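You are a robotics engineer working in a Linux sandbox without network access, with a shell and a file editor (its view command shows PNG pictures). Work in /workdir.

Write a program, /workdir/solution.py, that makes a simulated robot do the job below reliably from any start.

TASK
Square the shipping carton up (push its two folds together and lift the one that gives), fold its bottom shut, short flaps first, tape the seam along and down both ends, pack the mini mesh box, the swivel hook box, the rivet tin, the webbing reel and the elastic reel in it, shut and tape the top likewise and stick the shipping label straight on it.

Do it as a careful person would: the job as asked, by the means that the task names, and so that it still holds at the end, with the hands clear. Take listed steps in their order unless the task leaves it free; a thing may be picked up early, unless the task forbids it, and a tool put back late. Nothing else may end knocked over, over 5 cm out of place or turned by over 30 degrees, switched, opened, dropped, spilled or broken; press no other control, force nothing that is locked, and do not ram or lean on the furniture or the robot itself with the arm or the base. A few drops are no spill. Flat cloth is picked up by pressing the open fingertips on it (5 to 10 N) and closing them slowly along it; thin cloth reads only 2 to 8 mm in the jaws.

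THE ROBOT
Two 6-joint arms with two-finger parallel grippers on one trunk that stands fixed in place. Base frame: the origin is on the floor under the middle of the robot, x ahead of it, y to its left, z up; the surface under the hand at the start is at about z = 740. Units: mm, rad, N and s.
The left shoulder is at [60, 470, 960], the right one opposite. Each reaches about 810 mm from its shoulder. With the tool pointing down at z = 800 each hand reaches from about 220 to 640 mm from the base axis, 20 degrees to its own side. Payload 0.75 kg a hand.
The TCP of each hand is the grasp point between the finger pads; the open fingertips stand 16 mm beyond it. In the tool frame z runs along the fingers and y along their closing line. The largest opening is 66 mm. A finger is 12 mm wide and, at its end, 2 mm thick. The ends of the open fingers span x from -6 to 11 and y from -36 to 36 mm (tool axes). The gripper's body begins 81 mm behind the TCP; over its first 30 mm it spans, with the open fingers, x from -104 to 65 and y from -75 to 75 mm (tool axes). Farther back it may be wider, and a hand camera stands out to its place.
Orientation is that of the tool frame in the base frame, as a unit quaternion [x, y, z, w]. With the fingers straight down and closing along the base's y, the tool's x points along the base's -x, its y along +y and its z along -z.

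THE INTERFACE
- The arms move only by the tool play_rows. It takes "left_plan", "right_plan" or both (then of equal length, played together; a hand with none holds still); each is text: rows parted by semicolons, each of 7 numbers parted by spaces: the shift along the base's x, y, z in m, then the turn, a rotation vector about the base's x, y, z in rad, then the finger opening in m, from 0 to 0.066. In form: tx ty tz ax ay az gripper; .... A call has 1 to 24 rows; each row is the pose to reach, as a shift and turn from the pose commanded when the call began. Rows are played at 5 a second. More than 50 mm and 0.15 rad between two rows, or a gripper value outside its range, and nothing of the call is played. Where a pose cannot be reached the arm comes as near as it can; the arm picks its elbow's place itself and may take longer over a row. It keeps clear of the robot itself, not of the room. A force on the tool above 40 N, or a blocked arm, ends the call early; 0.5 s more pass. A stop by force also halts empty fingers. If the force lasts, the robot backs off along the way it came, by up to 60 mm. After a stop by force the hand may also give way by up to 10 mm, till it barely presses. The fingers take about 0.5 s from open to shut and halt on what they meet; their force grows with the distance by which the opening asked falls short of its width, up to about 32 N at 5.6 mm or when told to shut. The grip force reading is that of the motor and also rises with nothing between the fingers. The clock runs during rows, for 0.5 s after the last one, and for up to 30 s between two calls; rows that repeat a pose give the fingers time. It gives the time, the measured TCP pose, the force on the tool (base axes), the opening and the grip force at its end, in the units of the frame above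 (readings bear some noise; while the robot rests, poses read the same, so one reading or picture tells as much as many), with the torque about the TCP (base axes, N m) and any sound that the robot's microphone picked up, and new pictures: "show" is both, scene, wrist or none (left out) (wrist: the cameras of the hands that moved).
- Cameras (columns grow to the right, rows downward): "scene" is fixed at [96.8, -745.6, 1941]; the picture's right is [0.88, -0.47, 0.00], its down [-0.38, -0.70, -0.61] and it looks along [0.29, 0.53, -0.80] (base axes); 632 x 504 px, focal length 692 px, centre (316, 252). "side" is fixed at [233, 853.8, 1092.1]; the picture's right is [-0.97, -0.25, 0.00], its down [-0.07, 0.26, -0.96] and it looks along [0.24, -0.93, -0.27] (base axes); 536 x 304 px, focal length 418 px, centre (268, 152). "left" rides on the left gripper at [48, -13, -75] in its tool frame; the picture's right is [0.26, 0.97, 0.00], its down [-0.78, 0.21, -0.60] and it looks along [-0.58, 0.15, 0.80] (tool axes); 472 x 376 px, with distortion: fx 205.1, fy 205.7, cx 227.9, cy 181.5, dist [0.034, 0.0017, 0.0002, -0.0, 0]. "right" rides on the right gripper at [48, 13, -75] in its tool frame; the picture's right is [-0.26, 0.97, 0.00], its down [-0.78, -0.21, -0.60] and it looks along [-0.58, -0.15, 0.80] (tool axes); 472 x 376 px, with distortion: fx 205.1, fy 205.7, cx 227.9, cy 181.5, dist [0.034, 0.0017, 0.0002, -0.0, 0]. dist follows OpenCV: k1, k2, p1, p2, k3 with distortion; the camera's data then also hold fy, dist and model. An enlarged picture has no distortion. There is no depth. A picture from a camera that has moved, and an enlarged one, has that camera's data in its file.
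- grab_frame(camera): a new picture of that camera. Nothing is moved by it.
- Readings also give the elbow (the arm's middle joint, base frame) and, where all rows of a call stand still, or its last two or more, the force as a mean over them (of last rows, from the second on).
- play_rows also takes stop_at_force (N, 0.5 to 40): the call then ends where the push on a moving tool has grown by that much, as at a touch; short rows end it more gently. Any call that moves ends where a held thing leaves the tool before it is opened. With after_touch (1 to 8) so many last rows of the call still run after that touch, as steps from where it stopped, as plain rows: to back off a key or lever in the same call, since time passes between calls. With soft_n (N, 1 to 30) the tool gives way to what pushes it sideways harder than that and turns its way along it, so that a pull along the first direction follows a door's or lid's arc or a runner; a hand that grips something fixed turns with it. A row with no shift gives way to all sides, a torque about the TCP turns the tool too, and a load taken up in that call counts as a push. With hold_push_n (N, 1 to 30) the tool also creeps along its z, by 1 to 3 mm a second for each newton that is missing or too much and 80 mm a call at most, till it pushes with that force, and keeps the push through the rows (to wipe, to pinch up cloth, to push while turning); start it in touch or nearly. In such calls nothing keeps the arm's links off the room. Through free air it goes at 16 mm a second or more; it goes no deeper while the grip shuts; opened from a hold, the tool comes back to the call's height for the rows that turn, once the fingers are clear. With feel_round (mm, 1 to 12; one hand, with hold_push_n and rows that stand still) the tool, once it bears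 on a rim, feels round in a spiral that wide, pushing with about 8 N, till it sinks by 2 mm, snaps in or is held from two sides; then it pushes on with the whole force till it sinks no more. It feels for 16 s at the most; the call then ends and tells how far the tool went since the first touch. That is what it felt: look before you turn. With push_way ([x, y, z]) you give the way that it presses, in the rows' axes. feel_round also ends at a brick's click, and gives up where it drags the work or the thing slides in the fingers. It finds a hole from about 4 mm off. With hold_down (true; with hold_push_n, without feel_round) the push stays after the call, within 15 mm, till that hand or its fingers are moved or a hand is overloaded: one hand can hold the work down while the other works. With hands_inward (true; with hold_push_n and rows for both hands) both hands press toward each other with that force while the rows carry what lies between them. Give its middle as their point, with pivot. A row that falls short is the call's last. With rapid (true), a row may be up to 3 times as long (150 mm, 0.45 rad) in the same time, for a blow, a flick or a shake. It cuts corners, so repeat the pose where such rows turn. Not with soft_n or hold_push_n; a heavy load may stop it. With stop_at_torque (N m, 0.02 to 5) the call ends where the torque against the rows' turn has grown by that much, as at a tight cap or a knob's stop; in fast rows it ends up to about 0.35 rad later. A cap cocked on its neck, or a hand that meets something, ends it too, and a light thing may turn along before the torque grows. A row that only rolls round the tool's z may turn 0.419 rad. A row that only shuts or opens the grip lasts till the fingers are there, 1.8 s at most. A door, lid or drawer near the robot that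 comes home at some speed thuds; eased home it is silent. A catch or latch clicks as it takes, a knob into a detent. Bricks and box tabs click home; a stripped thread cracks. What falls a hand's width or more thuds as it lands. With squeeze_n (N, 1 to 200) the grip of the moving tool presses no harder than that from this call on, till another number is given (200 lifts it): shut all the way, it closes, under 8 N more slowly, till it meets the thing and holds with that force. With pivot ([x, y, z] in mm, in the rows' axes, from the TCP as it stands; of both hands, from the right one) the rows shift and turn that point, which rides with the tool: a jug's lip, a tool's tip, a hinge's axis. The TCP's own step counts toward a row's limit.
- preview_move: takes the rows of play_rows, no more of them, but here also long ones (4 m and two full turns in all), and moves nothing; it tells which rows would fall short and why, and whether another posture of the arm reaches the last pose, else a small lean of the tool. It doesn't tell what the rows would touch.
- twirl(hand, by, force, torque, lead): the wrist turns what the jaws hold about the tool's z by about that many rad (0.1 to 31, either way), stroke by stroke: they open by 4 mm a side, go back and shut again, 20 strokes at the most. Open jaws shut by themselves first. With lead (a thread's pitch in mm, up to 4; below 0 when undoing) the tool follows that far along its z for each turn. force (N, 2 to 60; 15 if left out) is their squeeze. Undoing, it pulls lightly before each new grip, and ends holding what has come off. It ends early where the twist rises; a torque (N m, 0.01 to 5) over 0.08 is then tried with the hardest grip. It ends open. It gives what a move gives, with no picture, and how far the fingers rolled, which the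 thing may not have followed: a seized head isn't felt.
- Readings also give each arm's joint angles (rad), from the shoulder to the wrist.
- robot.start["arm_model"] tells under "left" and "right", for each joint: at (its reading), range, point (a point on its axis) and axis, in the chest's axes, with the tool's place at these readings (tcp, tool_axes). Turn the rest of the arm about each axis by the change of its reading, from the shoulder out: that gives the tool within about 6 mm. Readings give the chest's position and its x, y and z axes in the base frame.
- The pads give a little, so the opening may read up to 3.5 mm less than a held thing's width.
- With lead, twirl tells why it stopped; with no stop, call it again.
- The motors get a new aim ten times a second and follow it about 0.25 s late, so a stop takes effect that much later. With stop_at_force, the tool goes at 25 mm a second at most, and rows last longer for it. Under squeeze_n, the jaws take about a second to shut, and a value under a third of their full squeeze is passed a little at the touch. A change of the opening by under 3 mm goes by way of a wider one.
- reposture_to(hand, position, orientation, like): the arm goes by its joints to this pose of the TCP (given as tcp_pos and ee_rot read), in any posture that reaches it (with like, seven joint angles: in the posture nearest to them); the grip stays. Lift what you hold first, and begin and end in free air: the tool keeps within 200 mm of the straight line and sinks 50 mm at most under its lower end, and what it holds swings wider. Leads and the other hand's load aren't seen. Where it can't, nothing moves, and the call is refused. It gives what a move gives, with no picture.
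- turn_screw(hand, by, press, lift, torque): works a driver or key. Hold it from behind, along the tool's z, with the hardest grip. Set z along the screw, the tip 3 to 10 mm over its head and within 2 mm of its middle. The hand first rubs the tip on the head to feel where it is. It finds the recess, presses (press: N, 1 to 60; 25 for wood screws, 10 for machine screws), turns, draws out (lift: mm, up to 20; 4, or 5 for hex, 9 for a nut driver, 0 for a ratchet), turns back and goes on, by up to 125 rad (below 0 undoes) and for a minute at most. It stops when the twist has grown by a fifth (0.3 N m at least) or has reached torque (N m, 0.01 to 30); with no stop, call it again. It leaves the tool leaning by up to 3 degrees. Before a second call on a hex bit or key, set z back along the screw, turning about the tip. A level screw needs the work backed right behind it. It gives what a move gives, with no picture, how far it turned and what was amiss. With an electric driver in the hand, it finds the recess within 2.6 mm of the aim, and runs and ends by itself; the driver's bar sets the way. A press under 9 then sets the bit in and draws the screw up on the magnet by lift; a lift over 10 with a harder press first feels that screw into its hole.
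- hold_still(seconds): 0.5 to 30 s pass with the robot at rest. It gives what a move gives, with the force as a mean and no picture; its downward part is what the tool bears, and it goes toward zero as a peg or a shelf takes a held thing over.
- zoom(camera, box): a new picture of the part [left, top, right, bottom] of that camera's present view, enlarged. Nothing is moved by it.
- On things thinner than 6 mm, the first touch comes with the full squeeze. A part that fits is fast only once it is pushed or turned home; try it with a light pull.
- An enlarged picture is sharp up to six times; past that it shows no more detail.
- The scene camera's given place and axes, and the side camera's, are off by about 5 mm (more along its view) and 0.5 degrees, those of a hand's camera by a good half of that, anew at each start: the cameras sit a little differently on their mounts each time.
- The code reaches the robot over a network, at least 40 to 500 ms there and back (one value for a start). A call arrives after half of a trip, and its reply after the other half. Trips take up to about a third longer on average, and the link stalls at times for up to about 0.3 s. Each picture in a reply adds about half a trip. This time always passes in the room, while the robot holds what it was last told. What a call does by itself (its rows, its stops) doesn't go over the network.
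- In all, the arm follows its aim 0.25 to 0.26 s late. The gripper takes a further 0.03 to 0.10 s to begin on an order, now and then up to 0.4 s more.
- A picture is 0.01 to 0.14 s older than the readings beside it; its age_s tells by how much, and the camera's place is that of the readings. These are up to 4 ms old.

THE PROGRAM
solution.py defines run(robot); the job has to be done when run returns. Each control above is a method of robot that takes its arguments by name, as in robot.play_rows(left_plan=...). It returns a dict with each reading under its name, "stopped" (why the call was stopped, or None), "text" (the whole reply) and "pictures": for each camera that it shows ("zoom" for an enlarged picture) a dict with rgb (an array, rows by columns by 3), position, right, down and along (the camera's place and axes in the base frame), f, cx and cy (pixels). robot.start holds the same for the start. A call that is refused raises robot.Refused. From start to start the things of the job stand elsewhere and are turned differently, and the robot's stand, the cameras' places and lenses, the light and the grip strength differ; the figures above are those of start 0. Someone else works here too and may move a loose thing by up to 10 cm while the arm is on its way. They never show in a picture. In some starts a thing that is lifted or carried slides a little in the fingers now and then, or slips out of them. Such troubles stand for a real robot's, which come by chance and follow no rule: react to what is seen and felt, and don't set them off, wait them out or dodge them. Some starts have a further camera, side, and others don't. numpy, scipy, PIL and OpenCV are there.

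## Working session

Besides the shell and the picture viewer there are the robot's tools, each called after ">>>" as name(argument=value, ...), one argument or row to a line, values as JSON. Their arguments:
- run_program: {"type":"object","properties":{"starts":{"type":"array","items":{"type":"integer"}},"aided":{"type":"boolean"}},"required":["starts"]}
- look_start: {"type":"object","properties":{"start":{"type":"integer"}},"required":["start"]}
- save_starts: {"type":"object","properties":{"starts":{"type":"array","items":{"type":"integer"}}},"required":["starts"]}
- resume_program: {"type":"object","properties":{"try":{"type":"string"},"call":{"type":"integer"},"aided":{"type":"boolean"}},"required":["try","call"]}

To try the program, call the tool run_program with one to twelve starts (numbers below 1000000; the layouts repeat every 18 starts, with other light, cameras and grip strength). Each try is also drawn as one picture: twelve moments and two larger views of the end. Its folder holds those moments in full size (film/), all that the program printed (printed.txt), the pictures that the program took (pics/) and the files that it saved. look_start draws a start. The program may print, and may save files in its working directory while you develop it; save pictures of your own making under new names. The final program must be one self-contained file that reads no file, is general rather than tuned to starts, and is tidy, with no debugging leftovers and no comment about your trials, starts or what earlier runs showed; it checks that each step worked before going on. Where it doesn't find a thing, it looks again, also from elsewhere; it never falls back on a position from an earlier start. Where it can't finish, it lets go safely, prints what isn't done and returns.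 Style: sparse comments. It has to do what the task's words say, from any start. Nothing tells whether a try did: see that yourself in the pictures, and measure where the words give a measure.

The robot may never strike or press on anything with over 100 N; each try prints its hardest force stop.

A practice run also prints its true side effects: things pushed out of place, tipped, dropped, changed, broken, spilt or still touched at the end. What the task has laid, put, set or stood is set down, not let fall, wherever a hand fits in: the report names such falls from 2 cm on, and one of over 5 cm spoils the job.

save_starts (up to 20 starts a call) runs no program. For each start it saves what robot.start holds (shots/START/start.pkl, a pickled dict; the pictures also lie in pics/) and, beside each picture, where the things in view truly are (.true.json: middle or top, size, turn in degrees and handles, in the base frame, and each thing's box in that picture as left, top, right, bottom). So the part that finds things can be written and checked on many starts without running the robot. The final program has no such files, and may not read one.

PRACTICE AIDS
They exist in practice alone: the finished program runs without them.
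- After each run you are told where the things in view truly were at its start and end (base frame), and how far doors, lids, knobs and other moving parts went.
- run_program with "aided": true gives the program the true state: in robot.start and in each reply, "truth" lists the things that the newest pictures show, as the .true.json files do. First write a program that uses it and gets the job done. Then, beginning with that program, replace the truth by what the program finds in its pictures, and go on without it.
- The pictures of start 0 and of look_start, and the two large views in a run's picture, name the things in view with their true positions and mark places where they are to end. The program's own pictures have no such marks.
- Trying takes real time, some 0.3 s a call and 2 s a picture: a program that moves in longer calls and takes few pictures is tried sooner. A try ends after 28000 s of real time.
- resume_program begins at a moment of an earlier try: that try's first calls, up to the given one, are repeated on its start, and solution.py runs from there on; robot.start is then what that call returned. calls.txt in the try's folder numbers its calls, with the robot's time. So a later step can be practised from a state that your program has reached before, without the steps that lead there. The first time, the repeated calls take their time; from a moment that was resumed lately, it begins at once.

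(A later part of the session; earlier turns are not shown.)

```bash
cd /workdir && wc -l src/*.py && cat src/g_tape.py
```

```text
   226 src/a_geom.py
   295 src/b_motion.py
   159 src/c_shapes.py
   296 src/d_sight.py
    93 src/e_find.py
   551 src/f_carton.py
   311 src/g_tape.py
   231 src/h_pack.py
    15 src/z_run.py
  2177 total

    # ------------------------------------------------------------ taping

    def seal(self):
        for _ in range(4):
            K = self.shut_long()
            with contextlib.suppress(Slipped):
                self.fetch_gun(K)
                self.stroke()
            self.move(left=[up(self.tcp('left'), 20), shift(beside(K, 75), 70 * K[:3, 1])], fl=0)
            try:
                self.return_gun(K)
            except Failed as trouble:
                print('Going on, though %s.' % trouble)
            near, top, far = self.see_tape()
            if min(near, far) == 1 and top > .9:
                return
        if min(near, top, far) < .3:
            raise Failed('the tape does not hold')
        print('The tape has gaps.')

    def tones(self, view, P):
        """The picture's brightness, red and yellow at these points of the carton's frame; NaN where they are hidden."""
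        uv = view.project(self.eye(view), apply(self.place('carton'), P))
        return np.where(view.look_up(view.masked(1)[None], uv)[:, None], sample(view.tones, uv), np.nan)

    def contrast(self, view, P):
        """How much the seam's lane differs at these points from the card on both sides."""
        lane, *sides = (np.median([self.tones(view, P + v * Y) for v in across], axis=0)
                        for across in ((-13, -8, 8, 13), (-44, -39, -34), (34, 39, 44)))
        return np.nan_to_num(np.fmin(*(norm((lane - side) * [.2, 1, 1], axis=1) for side in sides)))

    def see_tape(self):
        """How much of the tape shows down the near end, along the top and down the far end."""
        K, flaps = self.see_carton(near=90, far=90)
        if min(flaps['near'], flaps['far']) < 68:
            return 0, 0, 0
        views = [self.view(h) for h in SIDE]
        views += [self.look(h, apply(K, [u, 0, -15]), *how) for h, u, how in (('left', -122, (-40, 45, 250)), ('right', 122, (110, 25, 230)))]
        top = np.max([self.contrast(view, np.array([[u, 0, 6] for u in range(-110, 111, 20)])) for view in views], axis=0)
        near, far = (self.contrast(view, np.array([[u, 0, z] for z in (-10, -29, -48)])) for view, u in zip(views[2:], (-123, 123)))
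        return np.mean(near > .1), np.mean(top > .08), np.mean(far > .1)

    def fetch_gun(self, K):
        """Brings the gun to the far end, seated in the hand so that the whole stroke is within reach."""
        for spare in (0, 0, 4, 8, 16, 30):
            seen = self.take_gun(K)
            if (seen or spare) and self.near_reach(48) < 592 + spare and grip_angle(self.gun) > 26 - spare:
                return
            self.return_gun(K)
        raise Failed('the tape gun does not sit in the hand')

    def return_gun(self, K):
        """Lays the gun at its home, and fetches it there if it has fallen."""
        with contextlib.suppress(Slipped):
            if 'right' in self.holding:
                self.lay_gun(K)
        for _ in range(9):
            lie, sure = self.seek_gun()
            G, middle = self.place(lie) @ LIES[lie], pose([-140, 50, 0])
            if sure and lie == 'hub up' and close(G @ middle, self.home['gun'] @ middle, 35, .35):
                return self.expect('gun', G, LOOSE)
            with contextlib.suppress(Slipped):
                if abs(G[2, 2]) < .5:
                    self.topple_gun(G)
                elif not (sure and self.hang_gun(G)):
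                    self.drag_gun(G)
        raise Failed('the tape gun is not back in its place')

    def seek_gun(self):
        """Finds the gun wherever it has come to lie; gives the way that it lies, and whether that fits well."""
        T = self.goal['right']
        self.move(right=up(T, np.clip(870 - T[2, 3], 0, 90)), gr=66, squeeze_n=200)
        p = np.array([T[0, 3] + 70, T[1, 3], 770])
        for target in [p, *sorted(lattice([380, -480, 770], [640, -20, 770], 200)[::2], key=lambda t: norm(t - p))]:
            with contextlib.suppress(Failed):
                views = [self.look('right', target, *LOOKS[0])]
                lie, worth = self.likeliest(LIES, views, target, 260)
                if .25 < worth < .8:
                    views = [self.look('right', self.middle(lie), *how) for how in LOOKS[:3]]
                    lie, worth = self.likeliest(LIES, views, self.middle(lie), 80)
                if worth > .43:
                    sure = self.find(lie, views, 6, 3, least=.65)
                    self.mind(lie)
                    self.obstacles['gun'] = self.obstacles.pop(lie)
                    return lie, sure
        raise Failed('the tape gun is not to be seen')

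    def hang_gun(self, G):
        """Lifts the gun by its handle's end till it hangs, and lays it at home hub up; False where that is out of reach."""
        home, yaw = self.home['gun'], np.arctan2(-G[0, 1], G[1, 1])
        others = [box for name, box in self.obstacles.items() if name not in ('gun', 'table')]
        short = home @ pose(-70 * X)

        def path(x, tilt, side, turn):
            def hand(M, yaw, tilt, z=None):
                p = apply(M, [x, 33.5, 0])
                return pose([*p[:2], z or p[2]], Rz(yaw) @ frame(lean(tilt, 0), side * Y))

            laying = [tipped(short, a, 0, z) for a, z in ((90, 20), (90, -5), (75, -5), (55, -4), (35, -3))]
            laying += [tipped(home @ pose(-25 * X), 15, 0, -2), up(home, 2)]
            return ([back(hand(G, yaw, tilt), d) for d in (110, 45, 0)] + [drawn_in('right', hand(G, yaw, tilt, 1080), 545)]
                    + [hand(home @ pose(80 * X), yaw + t * turn, 0, 1080) for t in np.linspace(0, 1, 6)]
                    + [hand(M, heading(home), -30 * M[2, 0]) for M in laying])

        def worth(way):
            room = min(clearance(apply(T, np.vstack([PALM, *open_fingers(44)])), box) for T in way[:4] for box in others)
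            reach = max(stretch('right', T) for T in way)
            return -1 if room < -4 else min(comfort('right', way), .15, room / 50 + .1, (590 - reach) / 100)

        turn = wrap(heading(home) - yaw)
        choices = itertools.product((-245, -215), (0, 20, -20, 35, -35), (1, -1), (turn, turn - np.copysign(2 * np.pi, turn)))
        way = max((path(*choice) for choice in choices), key=worth)
        if worth(way) < .02:
            return False
        self.swing('right', way[0], way[1:], 44)
        for T in way[1:3]:
            self.move(right=T, step=15)
            self.settle(right=T)
        self.move(gr=0, hold=6, squeeze_n=8, press=SIDE)
        if 14 < self.width('right') < 36:
            self.watch('right', 'fallen gun')
            self.carry('right', 3.5, (0, 0, 10))
            self.move(right=way[3:11], step=14, turn=.07, hold=5)
            self.settle(right=way[10], tol=4)
            self.carry('right', 2.5, (0, 0, 10))
            self.move(right=way[11:], step=10, turn=.07, press=SIDE)
            self.carry('right')
        self.move(gr=50, hold=3, squeeze_n=200)
        return True

    def poke_gun(self, p, steps, **push):
        """Takes the fingertips down to p and along the step that has the most room."""
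        step = max(steps, key=lambda d: min(55, *(clearance([p + t * d - 30 * Z for t in (.6, 1)], self.obstacles[name])
                                                  for name in ('carton', 'label', 'platform'))))
        p = p if push else p - .65 * step
        azimuth = deg(np.arctan2(*(p - shoulder('right'))[1::-1]))
        way = easiest('right', [[touch(p + d, Z, lean(tilt, azimuth), Rz(rad(azimuth)) @ Y) for d in (90 * Z, 25 * Z, step)]
                                for tilt in (15, 25, 35, 45, 0)])
        self.swing('right', way[0], way[1:], 0)
        self.move(right=way[1], step=15)
        self.settle(right=way[1], tol=4)
        self.move(hold=16, **push) if push else self.move(right=up(way[1], -25))
        self.move(right=shift(self.goal['right'], step), step=8, press=() if push else SIDE, **push)
        self.move(right=up(self.tcp('right'), 50), fr=0)

    def topple_gun(self, G):
        """Pushes over the gun that stands on edge, hub up where there is room."""
        self.poke_gun(apply(G, [-107, 58, 0]) + 25 * Z, [side * 85 * G[:3, 2] for side in (-1, 1)])

    def drag_gun(self, G):
        """Draws the lying gun by the top of its roll toward where its handle is free to be gripped."""
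        roll, grip = apply(G, [[-107, 50, 0], [-245, 33, 0]])
        step = np.clip([430, -370, 0] + roll - grip, [320, -470, 0], [470, -290, 0]) - roll * [1, 1, 0]
        step *= np.clip(norm(step), 50, 150) / norm(step)
        self.poke_gun(roll + 29 * Z, [Rz(rad(a)) @ step for a in (0, -20, 20, -40, 40, -70, 70)],
                      fr=-5 * Z, hold_push_n=5, push_way=[0, 0, -1])

    def take_gun(self, K):
        """Takes the lying gun by its handle, lets it swivel in a light grip, and stands it up on its roller.
        Gives whether its seat in the hand was seen."""
        def path(G, side):
            return ([shift(up(G @ handle(0), 120), 90 * G[:3, 0])] + [tipped(G, a, 0) @ handle(.9 * a) for a in range(0, 41, 10)]
                    + [T @ handle(36) for T in airway(G, K, side)])

        def worth(way):
            return min(comfort('right', way), .08) + .04 * (trace('right', self.q('right'), way)[1] > 0)

        def paths(G):
            self.gun_way = max(itertools.product(slewed(G), (1, -1)), key=lambda way: worth(path(*way)))
            return dict(right=path(*self.gun_way))

        for _ in range(3):
            before = self.place('gun')
            way = self.approach('gun', paths)['right']
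            if 'gun' not in self.home or not close(before, self.place('gun'), 25, .2):
                self.home['gun'] = self.place('gun')
            self.move(right=up(way[1], 45), gr=60)
            self.settle(right=up(way[1], 45))
            self.move(right=way[1], step=15)
            self.settle(right=way[1])
            self.move(gr=0, hold=6, squeeze_n=7, press=SIDE)
            if 14 < self.width('right') < 30:
                break
            self.move(gr=60, hold=3, squeeze_n=200)
            self.move(right=up(way[1], 100))
        else:
            raise Failed('the tape gun cannot be gripped')
        self.watch('right', 'tape gun')
        self.gun = handle(37, -203)
        self.carry('right', 2.5, (0, 0, 10))
        self.move(right=way[2:6], step=15, turn=.08)
        self.move(gr=0, hold=3, squeeze_n=200)
        self.move(right=way[6], step=15, turn=.08)
        self.move(right=way[7], step=15, turn=.08)
        self.hold_gun(self.gun)
        self.move(right=way[8], step=20, turn=.1)
        self.move(right=way[9:], step=20, turn=.1)
        return any(self.roll(stop, step=20, hold=1) and self.see_gun() for stop in ((205, 28, 0), (185, 15, 0), (230, 20, 5)))

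    def hold_gun(self, H):
        self.gun = H
        self.carry('right', 3.7, apply(inv(H), [-115, 48, 0]), inv(H)[:3, 3])

    def see_gun(self):
        """Takes the gun's seat in the hand anew, as the left camera shows it beside the seam."""
        view = self.view('left')
        self.expect('held gun', self.tcp('right') @ inv(self.gun) @ HANDLE, [0] * 6)
        if not self.find('held gun', [view], 0, spread=[8, 2, 4, 3, 5, 2], least=.6):
            return False
        self.attempt(['carton', 'held gun'], [view], .4)
        self.hold_gun(HANDLE @ inv(self.place('held gun')) @ self.tcp('right'))
        return True

    def roll(self, *stops, push=0, step=8, **options):
        """Takes the roller through these stops (along the seam, height, slant), bearing down with push (N)."""
        K = self.place('carton')
        return self.go('right', [gun_at(K, *stop) @ self.gun for stop in stops], force=-push * Z, step=step, turn=.06, **options)

    def roller(self):
        return apply(inv(self.place('carton')) @ self.tcp('right'), inv(self.gun)[:3, 3])

    def near_reach(self, slant):
        return stretch('right', gun_at(self.place('carton'), -140, -8, slant) @ self.gun)

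    def draw(self, u, slant):
        """Rolls on along the top, whose height tells where the roller is."""
        T = self.tcp('right')
        self.hold_gun(inv(up(T @ inv(self.gun), 15.5 - self.roller()[2])) @ T)
        self.roll((u, 15.5, slant), push=8, step=6)

    def rub(self, end, *stops):
        """Takes the roller along an end wall through these stops (height, slant, how far the hand turns on to press)."""
        K, grip = self.place('carton'), pose(self.gun[:3, 3])
        path = [gun_at(K, 136 * end, z, slant) @ grip @ pose(R=Rz(-end * rad(pry))) @ inv(grip) @ self.gun for z, slant, pry in stops]
        self.go('right', path, force=-5 * end * K[:3, 0], step=4, turn=.03, hold=2)

    def bear(self, end, z, slant):
        """Presses the roller on an end wall till the gun pries the jaws; gives the turn that it takes, or 0 if it slips over."""
        loose = self.width('right')
        for pry in range(4, 15, 2):
            self.rub(end, (z, slant, pry))
            if self.width('right') > loose + 1.2:
                break
            if abs(self.roller()[0]) < 110:
                return 0
        return pry

    def tape_spans(self):
        """Whether tape stands between the far edge of the carton and the raised roller."""
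        return np.mean(self.tones(self.view('left'), lattice([124, -10, 12], [125, 10, 20], 5))[:, 1] > .35) > .4

    def stroke(self):
        """Rolls the tape up the far end, along the seam and down the near end, and cuts it there."""
        for _ in range(4):
            self.roll((170, -40, -8), step=20)
            self.roll((150, -52, -8), (143, -52, -8))
            self.rub(1, (-4, -8, self.bear(1, -52, -8) + 2))
            self.roll((141, 25, -8))
            self.roll((139, 46, -8), hold=1)
            if self.tape_spans():
                break
            self.roll((175, 35, -8), step=20)
        else:
            raise Failed('the tape does not take on the end wall')
        self.roll((106, 34, 0), (106, 24, 0), hold=1)
        self.see_gun()
        self.roll((106, 24, 0))
        self.roll((106, 16, 0), push=8, hold=1)
        self.draw(80, 0)
        self.draw(50, 0)
        self.see_gun()
        K = self.place('carton')
        self.move(left=up(self.tcp('left'), 25), fl=0, step=15)
        self.move(left=[shift(up(self.tcp('left'), 10), 55 * K[:3, 1]), beside(K, 35)])
        self.move(left=beside(K, 8), step=10)
        self.move(fl=-10 * Z, hold=6, hold_push_n=8, push_way=[0, 0, -1], hold_down=True)
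        for stop in ((0, 5), (-55, 15), (-90, 25), (-120, 35)):
            self.draw(*stop)
        slant = 51 if self.near_reach(51) < 580 else 48
        for z in (-10, -18):
            self.roll((-147, 12, 42))
            self.roll((-144, z, slant))
            pry = self.bear(-1, z, slant)
            if pry:
                break
        self.rub(-1, (-50, slant, pry + 2))
        self.rub(-1, (-50, 38, 3), (-46, 26, 3), (-36, 26, 3))
        self.roll((-160, -36, 26), (-175, -10, 18), (-165, 45, 8), step=15)

    def lay_gun(self, K):
        (taken, side), H, u = self.gun_way, self.gun, self.roller()[0]
        angle = grip_angle(H)

        def path(G):
            way = [gun_at(K, *stop, 8) for stop in ((max(u, -140), 55), (max(u, 60), 55), (230, 40))]
            return way + [up(T, 15) for T in airway(G, K, side)[-2::-1]] + [tipped(G, angle, 0, 12)]

        G = max(slewed(self.home['gun']) + [taken],
                key=lambda G: min(trace('right', self.q('right'), [drawn_in('right', T @ H) for T in path(G)])[1], .06))
        way = path(G)
        self.move(right=[T @ H for T in way], step=30)
        self.settle(right=way[-1] @ H)
        self.carry('right', 2.5, (0, 0, 10))
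        self.move(right=tipped(G, angle, 0, -2) @ H, step=6, press=SIDE)
        self.move(gr=0, hold=3, squeeze_n=7, press=SIDE)
        self.move(right=[tipped(G, a, 0) @ pose(H[:3, 3], handle(a)[:3, :3]) for a in np.linspace(angle, 0, 5)], step=12, turn=.08,
                  press=SIDE)
        self.carry('right')
        self.move(gr=60, hold=3, squeeze_n=200)
        self.move(right=up(self.goal['right'], 90))
```

```bash
cd /workdir && cat lg.sh gl.sh dropx.py dj.py; ls; ls -d tries/100* 2>/dev/null | head -20
```

```text
#!/bin/bash
# lg.sh run [grep-pattern] [file]
cd /workdir; for d in runs/$1*; do echo "== $d"; grep -E "${2:-.}" $d/${3:-log}.txt | sed -E 's/\. / /g; s/\.\]/]/g; s/\[ +/[/g; s/ +/ /g' | cut -c1-${W:-400} | tail -${N:-80}; done
#!/bin/bash
# compact gun-recovery story of runs
cd /workdir; for d in "$@"; do echo "== $d"; grep -E "DROP|SPOIL|GUN (h|d|t)|likeliest|tape|STOP|Fail|MARK (7|13) " runs/$d/log.txt | sed -E 's/\. / /g; s/\.\]/]/g; s/\[ +/[/g; s/ +/ /g; s/likeliest //; s/GUN //; s/.*SLIP ([0-9]+)[.0-9]* ([a-z_]+).*/SLIP \1 \2/; s/tape near.*\[/tape[/; s/STOP ([0-9]+).*\(array\(([^)]*)\).*/STOP \1 \2/; s/ real.*//; s/lib.py", line//g' | awk '!/ (-?0\.[0-3][0-9]|0\.4[0-2]) \[/' | cut -c1-${W:-200} | tr '\n' ';' | cut -c1-${C:-1100}; echo; done
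from dj import *
import inspect,textwrap
PLAN={0:('take_gun',3,.9),1:('take_gun',4,.9),2:('take_gun',5,.35),3:('take_gun',5,.7),4:('stroke',0,.1),5:('stroke',0,.9),6:('lay_gun',0,.02),7:('lay_gun',0,.2),8:('lay_gun',0,.42),9:('lay_gun',0,.6),10:('lay_gun',0,.75),11:('lay_gun',0,.88)}
START=int(os.getcwd().split('start')[-1].split('_')[0]) if 'start' in os.getcwd() else 0
class Dropper(DevJob):
    armed=None;count=0
    def play(s,rows,grips,**k):
        fs=[x.name for x in traceback.extract_stack()]
        if s.armed and s.holding.get('right',[0])[0]=='tape gun' and s.armed[0] in fs and 'right' in grips:
            s.count+=1
            if s.count>s.armed[1]:
                n=max(1,int(len(rows)*s.armed[2]));s.armed=None;s.count=0;super().play(rows[:n],grips,**k)
                G=s.tcp('right')@inv(s.gun);log('DROP',s.last['clock'],caller(),G[:3,3].round())
                super().play([{'right':rows[n-1]['right']}]*4,{'right':60});super().play([{'right':rows[n-1]['right']}]*3,{'right':0})
                s.holding['right']='tape gun',22;s.check_grips()
        return super().play(rows,grips,**k)
class Exp(Dropper):
    spoilt=False
    def crack_long(s):
        super().crack_long();s.armed=PLAN[START%12] if START%12 not in(1,6,7) else None
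    def move(s,*a,**k):
        if START%12 in(1,6,7) and not s.spoilt and caller().startswith('open_up') and isinstance(k.get('left'),list) and len(k['left'])==3:
            s.spoilt=True;h,n={1:('left',0),6:('left',1),7:('right',1)}[START%12];k[h]=k[h][:n]+[up(T,35) for T in k[h][n:]];log('SPOIL',h,n)
        return super().move(*a,**k)
"""dev harness round Job: logs against truth, saves views, marks each step"""
import sys,time,copy
from dev import *
def trace(*a): print(*a,file=open('trace.txt','a'))
def caller():
    f=[x for x in traceback.extract_stack() if x.filename.endswith('lib.py') and x.name not in('go','move','clasp','settle','feel','swing','look','play','view','run','roll','rub')]
    return '%s:%d'%(f[-1].name,f[-1].lineno) if f else '?'
def true_of(s,name):
    T=s.T
    try:
        if name in('kit','tray'):
            if 'picking tray' in T: t=T['picking tray'];return flat(*t['centre'][:2],rad(t['yaw'])),[]
            t=T['mini mesh box'];return flat(*t['centre'][:2],rad(t['yaw']))@pose([0,-90,0]),[]
        if name=='gun': g=T['blue tape gun'];return pose([*g['centre'][:2],769],Rz(rad(g['yaw'])))@pose([141.5,-50.5,0]),[]
        if name=='held gun': return gun_truth(T['blue tape gun'],(s.tcp('right')@inv(handle(38)))[:3,:3])@HANDLE,[]
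        if name=='held label': return None,[]
        if name=='label': t=T[name];return pose(t['centre'],Rz(rad(t['yaw']+90))),[]
        if name in KIT: t=T[name];return flat(*t['centre'][:2],rad(t['yaw']),t['centre'][2]-PACKING[name][1]/2),[]
        c=T['carton'];C=flat(*c['centre'][:2],rad(c['yaw']))
        if name=='flat carton': return C,[]
        a=s.wall
        if name=='tube': return C,[rad(a)]
        if name=='carton':
            yaw=wrap(rad(c['yaw']+35),np.pi)-rad(35);upright=c['centre'][2]<830;sh=rad(90-a)*(-1 if upright else 1)
            K=flat(*c['centre'][:2],yaw,841 if upright else 924)@pose([85*np.sin(sh),2+85*np.cos(sh),0])
            fl=[T.get(n+(' top flap' if upright else ' bottom flap'),{}).get('now',np.nan) for n in (('right','front','left','back') if upright else ('left','front','right','back'))]
            return K,[sh,*rad(fl),np.pi/2*upright]
    except KeyError: pass
    return None,[]
class DevJob(Mixin,Job):
    CHEAT=();SNAP=();GUNTRUTH=False
    def __init__(s,robot):
        s.wall=0;s.at=0;s.kept=[];s.cpu=time.process_time();s.t0=time.time();s.robot=robot;s.last=robot.start;robot.start['clock']>1 or super().__init__(robot);s.devinit();s.t0=time.time();s.cpu=time.process_time();s.kept=[]
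    def up(s,r):
        super().up(r)
        for n,t in s.now.items():
            if n in('left wall','right wall'): s.wall=t['now']
            if n=='back wall': s.wall=180-t['now']
    def view(s,camera,picture=None):
        if picture is None:
            r=s.robot.grab_frame(camera=camera);s.up(r);picture=r['pictures'][camera]
        v=super().view(camera,picture);v.picture=picture;v.last={k:x for k,x in s.last.items() if k not in('pictures','truth')}
        return v
    def keep(s,name,views,**k):
        s.kept.append(dict(name=name,views=[(v.camera,v.picture,v.last) for v in views],belief=copy.deepcopy(s.belief),base=dict(s.base),mount=s.mount,true=true_of(s,name),T=dict(s.T),at=caller(),**k))
    def report(s,name,ok,views,what='find'):
        T,e=true_of(s,name);P=s.place(name);v=s.belief[name][6:];o='%s %s %s %s '%(caller(),what,name,'+'.join(v.camera for v in views))+('%.2f'%s.share if ok else 'FAIL %.2f'%s.share);bad=not ok
        if T is not None:
            d=P[:3,3]-T[:3,3];a=deg(wrap(heading(P)-heading(T),np.pi if 'box' in name or name=='tray' else 2*np.pi))*(not name.endswith(('tin','reel')))
            o+=' at%s err%s %.1f'%(T[:2,3].round(),d.round(1),a);bad|=norm(d)>(7 if s.at else 18) or abs(a)>4
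            if name=='held gun':
                K=true_of(s,'carton')[0];G=T@inv(HANDLE);Gb=P@inv(HANDLE);H=HANDLE@inv(P)@s.tcp('right');o=o[:o.index(' at[')]+' roller%s err%s rot%s H%s a%.0f'%(apply(inv(K),G[:3,3]).round(),((Gb-G)[:3,3]@K[:3,:3]).round(),deg(rotvec(inv(G)@Gb)).round(),H[:3,3].round(),deg(np.arctan2(H[0,2],-H[2,2])));bad=not ok or norm((Gb-G)[:3,3])>7
            if len(v): o+=' v%s true%s'%(deg(v).round(),deg(np.array(e)).round());bad|=np.nanmax(np.abs(deg(v-e)))>12
            if bad and name in s.CHEAT:
                s.expect(name,T,[0]*(6+len(v)),np.where(np.isnan(e),v,e));name=='held gun' or s.mind(name);o+=' CHEAT';ok=True
        log(('!! ' if bad else '   ')+o);return ok
    def fit(s,*a,**k):
        r=super().fit(*a,**k);s.share=np.median(list(r.values()));return r
    def find(s,name,views,*a,**k):
        s.keep(name,views,args=a,kw={n:x for n,x in k.items() if n!='bias'});return s.report(name,super().find(name,views,*a,**k),views)
    def locate(s,name,views,*a,**k):
        s.keep(name,views,args=a,kw=k,locate=1);r=super().locate(name,views,*a,**k);s.report(name,r,views,'locate');return r
    def rub(s,end,*a):
        super().rub(end,*a);s.rolled(a+((136*end,*a[-1]),),{})
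    def roll(s,*a,**k):
        r=super().roll(*a,**k);s.rolled(a,k);return r
    def rolled(s,a,k):
        if not s.GUNTRUTH: return
        vs=[s.view(c) for c in ('right',)];s.keep('roll',vs,H=s.gun,stop=a[-1],push=k.get('push'))
        T=true_of(s,'held gun')[0];H=HANDLE@inv(T)@s.tcp('right');K=true_of(s,'carton')[0];G=inv(K)@T@inv(HANDLE)
        log('   roll',a[-1],'true',G[:3,3].round(),'bel',s.roller().round(),'slant %.0f'%deg(np.arctan2(G[0,0],-G[2,0])),'H',H[:3,3].round(),'a%.0f g%.1f'%(deg(np.arctan2(H[0,2],-H[2,2])),s.width('right')))
    def wallpic(s,camera,end,text=''):
        K=true_of(s,'carton')[0];v=s.view(camera);zz,yy=np.mgrid[40:-90:-.8,50:-50:-.8];P=apply(K,np.stack([end*np.where(zz>5,122-zz+5,122),yy,np.minimum(zz,5)],-1))
        u=v.project(s.eye(v),P).reshape(-1,2);c=u.mean(0);w=45
        z=View(camera,s.robot.zoom(camera=camera,box=[int(c[0]-w),int(c[1]-w*.8),int(c[0]+w),int(c[1]+w*.8)])['pictures']['zoom'])
        im=sample(z.rgb,z.project(s.eye(z),P)).copy()
        for t in range(0,-81,-20): im[int((40-t)/.8),:10]=255
        cv2.putText(im,text,(2,158),0,.4,(255,255,0));cv2.imwrite('wall_%06.1f_%s.png'%(s.last['clock'],camera),im[...,::-1])
    def see_tape(s):
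        s.cs=[];r=super().see_tape();f=lambda a:''.join('%d'%min(9,x*30) for x in a)
        if s.cs: s.keep('tape',[c[0] for c in s.cs[:4]]);log('   tape near',f(s.cs[4][1]),'far',f(s.cs[5][1]),'top',*[f(c[1]) for c in s.cs[:4]],np.round(r,2).tolist())
        else: log('   tape: flaps open')
        return r
    def gun_state(s):
        for c in ('scene','right','left'): s.up(s.robot.grab_frame(camera=c))
        g=s.T['blue tape gun'];return 'gun c%s h%s tilt %s yaw %s z%s'%(np.round(g['centre']),np.round(g['handles'][0]),g.get('tilt'),g.get('yaw'),g.get('foot_top_z'))
    def likeliest(s,names,views,p,span):
        s.keep('lie',views,p=p,span=span);r=super().likeliest(names,views,p,span);log('   likeliest',r[0],'%.2f'%r[1],s.place(r[0])[:2,3].round(),round(deg(heading(s.place(r[0])))));return r
    def seek_gun(s):
        try: return super().seek_gun()
        finally: log('   GUN',s.last['clock'],s.gun_state())
    def hang_gun(s,G):
        r=super().hang_gun(G);log('   GUN hang',r);return r
    def drag_gun(s,G):
        super().drag_gun(G);log('   GUN drag')
    def topple_gun(s,G):
        super().topple_gun(G);log('   GUN topple')
    def contrast(s,view,P):
        r=super().contrast(view,P);s.cs.append((view,r));return r
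    def see_label(s,L):
        r=super().see_label(L);log('   seat',None if r is None else (r[:2,3].round(),round(deg(heading(r)),1)));return r
    def check_grips(s):
        try: super().check_grips()
        except Slipped as e: log('!! SLIP',s.last['clock'],caller(),e,s.last['stopped']);raise
    def tape_spans(s):
        r=super().tape_spans();v=s.view('left');s.keep('span',[v]);log('   span',r,np.nanmedian(s.tones(v,lattice([124,-10,12],[125,10,20],5))[:,1]).round(2));return r
    def move(s,*a,**k):
        ok=super().move(*a,**k);c=caller();o='%.1f %s '%(s.last['clock'],c)
        if any(x.name in('swing','look') for x in traceback.extract_stack()): return ok
        want={h:(k[h][-1] if isinstance(k.get(h),list) else k.get(h)) for h in SIDE}
        for h in SIDE:
            if want[h] is not None or k.get('g'+h[0]) is not None or k.get('f'+h[0]) is not None:
                T=s.tcp(h);W=s.goal[h] if want[h] is None else want[h];o+='%s p%s e%s r%.0f F%s g%.0f | '%(h[0],apply(T,TIP).round(),(T-W)[:3,3].round(),deg(apart(T,W)[1]),np.round(s.last[h+'_wrist_force']),s.width(h))
        for h,(n,w) in s.holding.items():
            if c.startswith(('take_gun','lay_gun')) and h=='right':
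                s.up(s.robot.grab_frame(camera=h));T=true_of(s,'held gun')[0];H=HANDLE@inv(T)@s.tcp(h);o+='H%s a%.0f low%.0f '%(H[:3,3].round(),grip_angle(H),s.T['blue tape gun']['foot_top_z'][0])
            elif n in KIT:
                s.up(s.robot.grab_frame(camera=h));t=s.T[n];o+='in%s t%.0f '%(apply(inv(s.tcp(h)),t['centre']).round(),t.get('tilt',0))
        if c.split(':')[0] in s.SNAP:
            s.up(s.robot.grab_frame(camera='scene'));o+=s.state()
        trace(o.replace('.]',']').replace('. ',' '));return ok
    def play(s,rows,grips,**k):
        c0=dict(s.cmd);ok=super().play(rows,grips,**k)
        with open('plays.pkl','ab') as f: pickle.dump(dict(at=caller(),ok=ok,k=k,hands=list(grips),c0=c0,cmd=dict(s.cmd),last={a:b for a,b in s.last.items() if a not in('pictures','truth')}),f)
        return ok
    def state(s):
        o=''
        for n,t in sorted(s.now.items()):
            if 'flap' in n:
                if abs(t['now'])>1.5 and abs(t['now']-90)>.6: o+=''.join(w[0] for w in n.split()).upper()+'=%.0f '%t['now']
            elif n=='carton': o+='C%s y%.0f t%.0f W=%.0f '%(np.array(t['centre']).astype(int),t['yaw'],t['tilt'],s.wall)
            elif 'tape' in n and 'gun' not in n: o+='<%s> '%n
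        return o
    def mark(s,tag):
        pickle.dump(s.kept,open('views_%s.pkl'%tag,'wb'));s.kept=[]
        s.wait(.5);s.qq={h:s.q(h) for h in SIDE}
        pickle.dump({k:v for k,v in s.__dict__.items() if k not in('robot','last')},open(f'mark_{tag}.pkl','wb'))
        log('MARK',tag,'t',s.last['clock'],'real %.0f cpu %.0f'%(time.time()-s.t0,time.process_time()-s.cpu),s.state())
def runner(upto=99,cls=DevJob,**options):
    def run(robot):
        for k,v in options.items(): setattr(cls,k,v)
        s=cls(robot);steps=s.steps()
        try:
            while s.at<min(upto,len(steps)):
                steps[s.at][1]();s.at+=1;s.mark(s.at)
        except Exception:
            log(' / '.join(l.strip().replace('File "/workdir/','') for l in traceback.format_exc().split('\n')[3:] if 'File' in l or l[:1]!=' ')[-700:]);pickle.dump(s.kept,open('views_x.pkl','wb'))
        for h in SIDE if upto==99 else ():
            try: s.leave(h)
            except Exception as e: log('Fail leave',h,repr(e))
    return run
__pycache__
build.py
cal.py
cal2.py
cm.sh
dev.py
devsol.py
dg.py
dj.py
dropx.py
dry.py
dv.py
e1.py
e2.py
ed.py
fl.py
gl.sh
hand.py
last.sh
lay.py
lb.py
lg.sh
lib.py
lk.py
m.png
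m1.py
mock.py
mont.py
old
pf.py
pics
pk.py
pl.py
plan.py
pp.py
pr.sh
pr2.sh
resume.pkl
rs.sh
runs
rv.py
sh.py
shots
solution.py
sq.py
src
src_092
src_093
src_096
src_099
start0
state
sv.py
t.py
t1.py
t2.py
t3.py
t4.py
t5.py
t6.py
t7.py
t8.py
tp.py
v
vt.py
wp.py
```

```bash
cd /workdir && for s in 131 120; do N=60 W=200 ./lg.sh 100_start$s "hang_gun" trace; done; ./gl.sh 100_start131 100_start120 100_start124 100_start128 100_start130
```

```text
== runs/100_start131
540.6 hang_gun:1738 r p[363 -382 799] e[-1 1 1] r0 F[1 1 3] g44 | 
541.4 hang_gun:1739 r p[365 -383 797] e[1 -1 -1] r0 F[-4 -0 2] g44 | 
542.6 hang_gun:1738 r p[363 -383 754] e[-1 -1 1] r0 F[1 -0 2] g44 | 
546.1 hang_gun:1740 r p[362 -383 752] e[-1 0 -3] r0 F[-0 -1 3] g22 | 
558.0 hang_gun:1744 r p[594 -420 1001] e[6 2 -0] r2 F[-2 0 4] g28 | 
559.3 hang_gun:1745 r p[587 -423 1000] e[-1 -1 -2] r1 F[8 2 0] g28 | 
579.4 hang_gun:1738 r p[371 -380 800] e[-1 -0 2] r0 F[1 1 3] g44 | 
580.2 hang_gun:1739 r p[371 -379 797] e[-0 -0 -1] r0 F[-3 -1 2] g44 | 
581.4 hang_gun:1738 r p[371 -380 753] e[-1 -1 0] r1 F[1 1 3] g44 | 
585.0 hang_gun:1740 r p[369 -380 751] e[-1 -0 -2] r1 F[1 0 4] g22 | 
598.7 hang_gun:1744 r p[593 -419 1000] e[6 3 -2] r1 F[0 -0 4] g23 | 
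600.0 hang_gun:1745 r p[588 -421 998] e[0 1 -4] r1 F[10 3 -2] g23 | 
653.7 hang_gun:1738 r p[528 -328 799] e[-2 -2 1] r0 F[1 0 1] g44 | 
654.5 hang_gun:1739 r p[531 -325 797] e[1 2 -1] r0 F[-6 -3 1] g44 | 
655.3 hang_gun:1739 r p[529 -325 796] e[-1 1 -2] r0 F[7 3 -3] g44 | 
656.1 hang_gun:1739 r p[529 -326 799] e[-1 0 1] r0 F[6 2 -3] g44 | 
657.5 hang_gun:1738 r p[527 -328 751] e[-3 -2 -2] r0 F[2 0 2] g44 | 
658.3 hang_gun:1739 r p[530 -326 753] e[0 1 0] r0 F[-5 -1 1] g44 | 
661.7 hang_gun:1740 r p[530 -325 753] e[-0 1 -0] r0 F[-4 -2 2] g22 | 
677.9 hang_gun:1744 r p[595 -419 1007] e[8 2 6] r2 F[-0 1 3] g22 | 
678.6 hang_gun:1745 r p[589 -422 1004] e[1 -0 2] r0 F[8 3 2] g23 | 
776.1 hang_gun:1738 r p[368 -325 799] e[-1 -0 1] r0 F[1 1 4] g44 | 
777.5 hang_gun:1738 r p[368 -326 753] e[-1 -0 -0] r1 F[0 1 2] g44 | 
780.9 hang_gun:1740 r p[368 -326 751] e[-1 0 -1] r0 F[2 2 3] g22 | 
796.9 hang_gun:1744 r p[594 -418 1001] e[6 4 -1] r2 F[-2 0 3] g28 | 
798.2 hang_gun:1745 r p[588 -425 999] e[-0 -3 -2] r1 F[10 2 -0] g28 | 
808.5 hang_gun:1747 r p[382 -355 759] e[-5 -0 4] r2 F[-5 -1 1] g28 | 
809.9 hang_gun:1749 r p[383 -356 758] e[0 0 0] r0 F[-5 -1 1] g50 | 
844.0 hang_gun:1738 r p[412 -386 799] e[-1 -0 1] r0 F[2 0 3] g44 | 
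845.4 hang_gun:1738 r p[412 -386 754] e[-1 0 1] r0 F[1 1 3] g44 | 
848.9 hang_gun:1740 r p[411 -387 752] e[-1 -1 -1] r0 F[1 0 4] g22 | 
861.1 hang_gun:1744 r p[597 -422 1004] e[9 0 3] r2 F[2 1 7] g25 | 
862.4 hang_gun:1745 r p[587 -422 1004] e[-1 -0 2] r0 F[7 0 2] g25 | 
== runs/100_start120
440.0 hang_gun:1738 r p[325 -208 799] e[-1 -1 1] r0 F[-0 1 2] g44 | 
441.4 hang_gun:1738 r p[327 -206 753] e[1 1 0] r0 F[0 0 2] g44 | 
444.9 hang_gun:1740 r p[325 -206 751] e[-2 -0 -3] r0 F[-2 -2 4] g22 | 
459.1 hang_gun:1744 r p[515 -307 1004] e[4 6 2] r1 F[-0 1 5] g22 | 
459.9 hang_gun:1745 r p[512 -314 1003] e[1 -1 1] r0 F[7 4 3] g22 | 
516.1 hang_gun:1738 r p[315 -247 799] e[-1 -1 1] r0 F[1 1 3] g44 | 
516.9 hang_gun:1739 r p[318 -247 797] e[2 -1 -1] r0 F[-3 -3 1] g44 | 
517.7 hang_gun:1739 r p[316 -245 798] e[-0 0 -0] r0 F[-0 -2 -2] g44 | 
518.9 hang_gun:1738 r p[316 -243 753] e[-0 2 -0] r1 F[1 1 2] g44 | 
519.7 hang_gun:1739 r p[316 -246 752] e[0 -1 -1] r0 F[4 3 -3] g44 | 
523.3 hang_gun:1740 r p[316 -248 751] e[-1 -2 -1] r1 F[2 2 0] g22 | 
539.0 hang_gun:1744 r p[514 -309 1001] e[3 4 -1] r2 F[1 0 4] g22 | 
539.8 hang_gun:1745 r p[513 -313 1000] e[1 -0 -2] r0 F[8 3 -1] g22 | 
595.8 hang_gun:1738 r p[432 -207 798] e[-2 -0 1] r0 F[-2 -2 2] g44 | 
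596.6 hang_gun:1739 r p[434 -206 797] e[-0 1 -0] r0 F[-6 -3 1] g44 | 
597.8 hang_gun:1738 r p[440 -194 753] e[0 -1 -2] r0 F[-5 -3 2] g44 | 
598.5 hang_gun:1739 r p[441 -195 755] e[1 -2 -0] r0 F[6 3 -4] g44 | 
599.6 hang_gun:1739 r p[438 -194 755] e[-2 -1 -0] r0 F[-3 -2 -0] g44 | 
600.4 hang_gun:1739 r p[440 -192 756] e[-0 1 1] r0 F[-5 -3 2] g44 | 
603.9 hang_gun:1740 r p[440 -192 756] e[1 -1 -0] r0 F[-3 -3 2] g22 | 
621.7 hang_gun:1744 r p[515 -309 1007] e[4 3 6] r2 F[-0 0 4] g22 | 
622.5 hang_gun:1745 r p[513 -311 1003] e[1 2 2] r0 F[7 4 2] g22 | 
633.3 hang_gun:1747 r p[295 -319 754] e[-4 -6 -1] r1 F[-4 -2 2] g20 | 
634.6 hang_gun:1749 r p[296 -319 753] e[0 0 0] r0 F[-4 -1 3] g50 | 
645.5 hang_gun:1738 r p[336 -314 797] e[-1 0 -1] r0 F[-0 0 3] g44 | 
646.7 hang_gun:1738 r p[334 -316 753] e[-2 -2 -0] r0 F[-0 1 2] g44 | 
647.5 hang_gun:1739 r p[339 -315 753] e[3 -1 -0] r1 F[-3 -2 2] g44 | 
648.3 hang_gun:1739 r p[335 -315 752] e[-2 -1 -1] r0 F[4 2 -5] g44 | 
649.0 hang_gun:1739 r p[336 -314 753] e[-1 -0 0] r0 F[-0 0 -4] g44 | 
652.6 hang_gun:1740 r p[338 -313 754] e[2 1 1] r0 F[0 0 -0] g22 | 
663.2 hang_gun:1744 r p[516 -309 1005] e[4 3 3] r1 F[1 1 6] g22 | 
664.0 hang_gun:1745 r p[513 -314 1002] e[1 -1 -0] r1 F[6 3 2] g23 | 
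717.7 hang_gun:1738 r p[232 -471 799] e[-1 1 2] r0 F[1 -2 3] g44 | 
718.5 hang_gun:1739 r p[230 -471 796] e[-2 0 -1] r0 F[-4 0 2] g44 | 
719.3 hang_gun:1739 r p[232 -473 797] e[0 -1 -0] r0 F[0 -0 -5] g44 | 
720.4 hang_gun:1738 r p[217 -470 756] e[-0 -0 1] r0 F[2 -1 2] g44 | 
724.0 hang_gun:1740 r p[216 -469 755] e[-0 1 -1] r0 F[2 1 2] g22 | 
737.5 hang_gun:1744 r p[518 -312 1001] e[6 0 -1] r2 F[-0 0 6] g24 | 
738.3 hang_gun:1745 r p[512 -315 1001] e[-0 -2 -1] r0 F[8 3 2] g24 | 
== 100_start131
DROP 500.7 lay_gun:1922 [615 -486 782];SLIP 503 lay_gun; hub up 0.75 [494 -440] -35; hub up 0.96 [495 -441] -34; hub up 0.81 [460 -489] -61; roll down 0.85 [587 -482] -101; topple; hub up 0.60 [483 -461] -118; hub up 0.96 [483 -461] -119; nose down 0.59 [498 -512] -55; nose down 0.63 [501 -513] -54; topple; roll down 1.06 [448 -479] -96; topple; hub up 0.45 [328 -463] -116; hub up 0.99 [327 -462] -116; hang True; hub up 0.45 [522 -479] -49; hub up 0.94 [521 -478] -50; nose down 0.68 [518 -499] -81; nose down 0.70 [519 -503] -83; topple; tape[1.0, 1.0, 1.0];MARK 7 t 922.8; hub up 0.90 [421 -571] -29; tape[1.0, 1.0, 1.0];MARK 13 t 1538.6;

== 100_start120
DROP 417.9 take_gun:1815 [570 -363 753];SLIP 421 take_gun; hub up 0.81 [441 -291] -47; roll down 0.99 [461 -341] -66; topple; hub up 0.54 [355 -385] -81; hub up 1.01 [353 -382] -84; roll down 0.81 [525 -341] -83; topple; hub up 0.96 [406 -337] -111; hang True; hub up 1.04 [480 -312] -8; nose down 0.57 [407 -394] -54; nose down 0.59 [408 -391] -54; topple; hub up 0.85 [364 -464] -7; nose down 0.58 [414 -393] -54; nose down 0.59 [415 -390] -53; topple; tape: flaps open; hub up 1.07 [359 -455] -12; tape[1.0, 1.0, 1.0];MARK 7 t 1035.6; hub up 1.06 [358 -465] -16; tape[1.0, 1.0, 1.0];MARK 13 t 1618.5;

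== 100_start124
DROP 550.8 stroke:1876 [517 -136 940];SLIP 555 stroke; hub up 1.05 [632 -187] 139; hang False; drag; hub up 1.07 [519 -219] 145; nose down 0.63 [556 -556] -45; nose down 0.56 [556 -556] -45; topple; roll down 1.07 [509 -526] -98; topple; hub up 0.74 [424 -513] -107; hub up 0.99 [423 -513] -108; roll up 0.75 [565 -473] -78; roll down 0.90 [567 -473] -78; topple; hub up 0.98 [451 -487] -106; plate up 0.98 [545 -564] -29; hang True; hub up 1.04 [540 -529] -14; tape: flaps open; 1628, in seal /  1667, in fetch_gun /  1795, in take_gun /  1060, in approach /  1027, in seek / lib.Failed: the gun is not to be seen / ;

== 100_start128
DROP 568.3 lay_gun:1922 [548 -182 935];SLIP 571 lay_gun; plate up 0.51 [517 -299] 170; plate up 0.43 [510 -295] 175; plate up 0.45 [517 -300] 168; plate up 0.52 [508 -298] 172; plate up 0.68 [520 -296] 176; plate up 0.45 [516 -295] 175; drag; plate up 0.88 [499 -303] -174; hang False; drag; plate up 0.90 [378 -340] -175; nose down 0.55 [433 -490] -25; nose down 0.62 [433 -486] -26; topple; hub up 0.98 [407 -577] 30; nose down 0.62 [447 -494] -40; nose down 0.61 [448 -491] -41; topple; roll down 1.05 [398 -460] -94; topple; hub up 0.52 [286 -445] -114; hub up 0.94 [284 -445] -114; roll down 0.64 [455 -439] -41; roll down 0.75 [459 -443] -42; topple; tape[1.0, 1.0, 1.0];MARK 7 t 1046.0; 1628, in seal /  1667, in fetch_gun /  1808, in take_gun / lib.Failed: the tape gun cannot be gripped / ;

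== 100_start130
DROP 558.2 lay_gun:1922 [528 -452 832];SLIP 561 lay_gun; roll down 0.73 [541 -309] -109; roll down 0.93 [543 -310] -107; topple; hub up 0.52 [436 -263] -134; hub up 0.84 [435 -263] -135; hang False; drag; hub up 0.96 [387 -390] -132; nose down 0.58 [454 -479] -64; nose down 0.57 [455 -483] -62; topple; hub up 0.80 [365 -534] -24; hang True; hub up 0.75 [485 -477] -33; hub up 0.99 [484 -476] -34; nose down 0.57 [423 -478] -64; nose down 0.59 [424 -481] -64; topple; hub up 0.89 [366 -515] -25; nose down 0.58 [433 -502] -79; nose down 0.68 [433 -504] -77; topple; tape[1.0, 1.0, 1.0];MARK 7 t 999.6;STOP 1562 [416., -647., 808];STOP 1563 [418., -648., 808];SLIP 1632 lay_gun; hub up 0.97 [379 -628] 32; nose down 0.58 [478 -545] 59; nose down 0.62 [478 -547] 58; topple; roll down 0.97 [496 -658] 68; topple; hub up 0.79 [615 -733] 36; hub up 0.78 [615 -734] 37; hang False; drag; hub up 1.03 [594 -657] 31; nose down 0.60 [477 -528] 60; nose down 0.62 [475 -529] 60; topple; roll down 0.67 [534 -506] 90; nose down 0.65 [527 -558] 71; topple; roll down 0.63 [578 -535] 106; nose down 0.57 [581 -5
```

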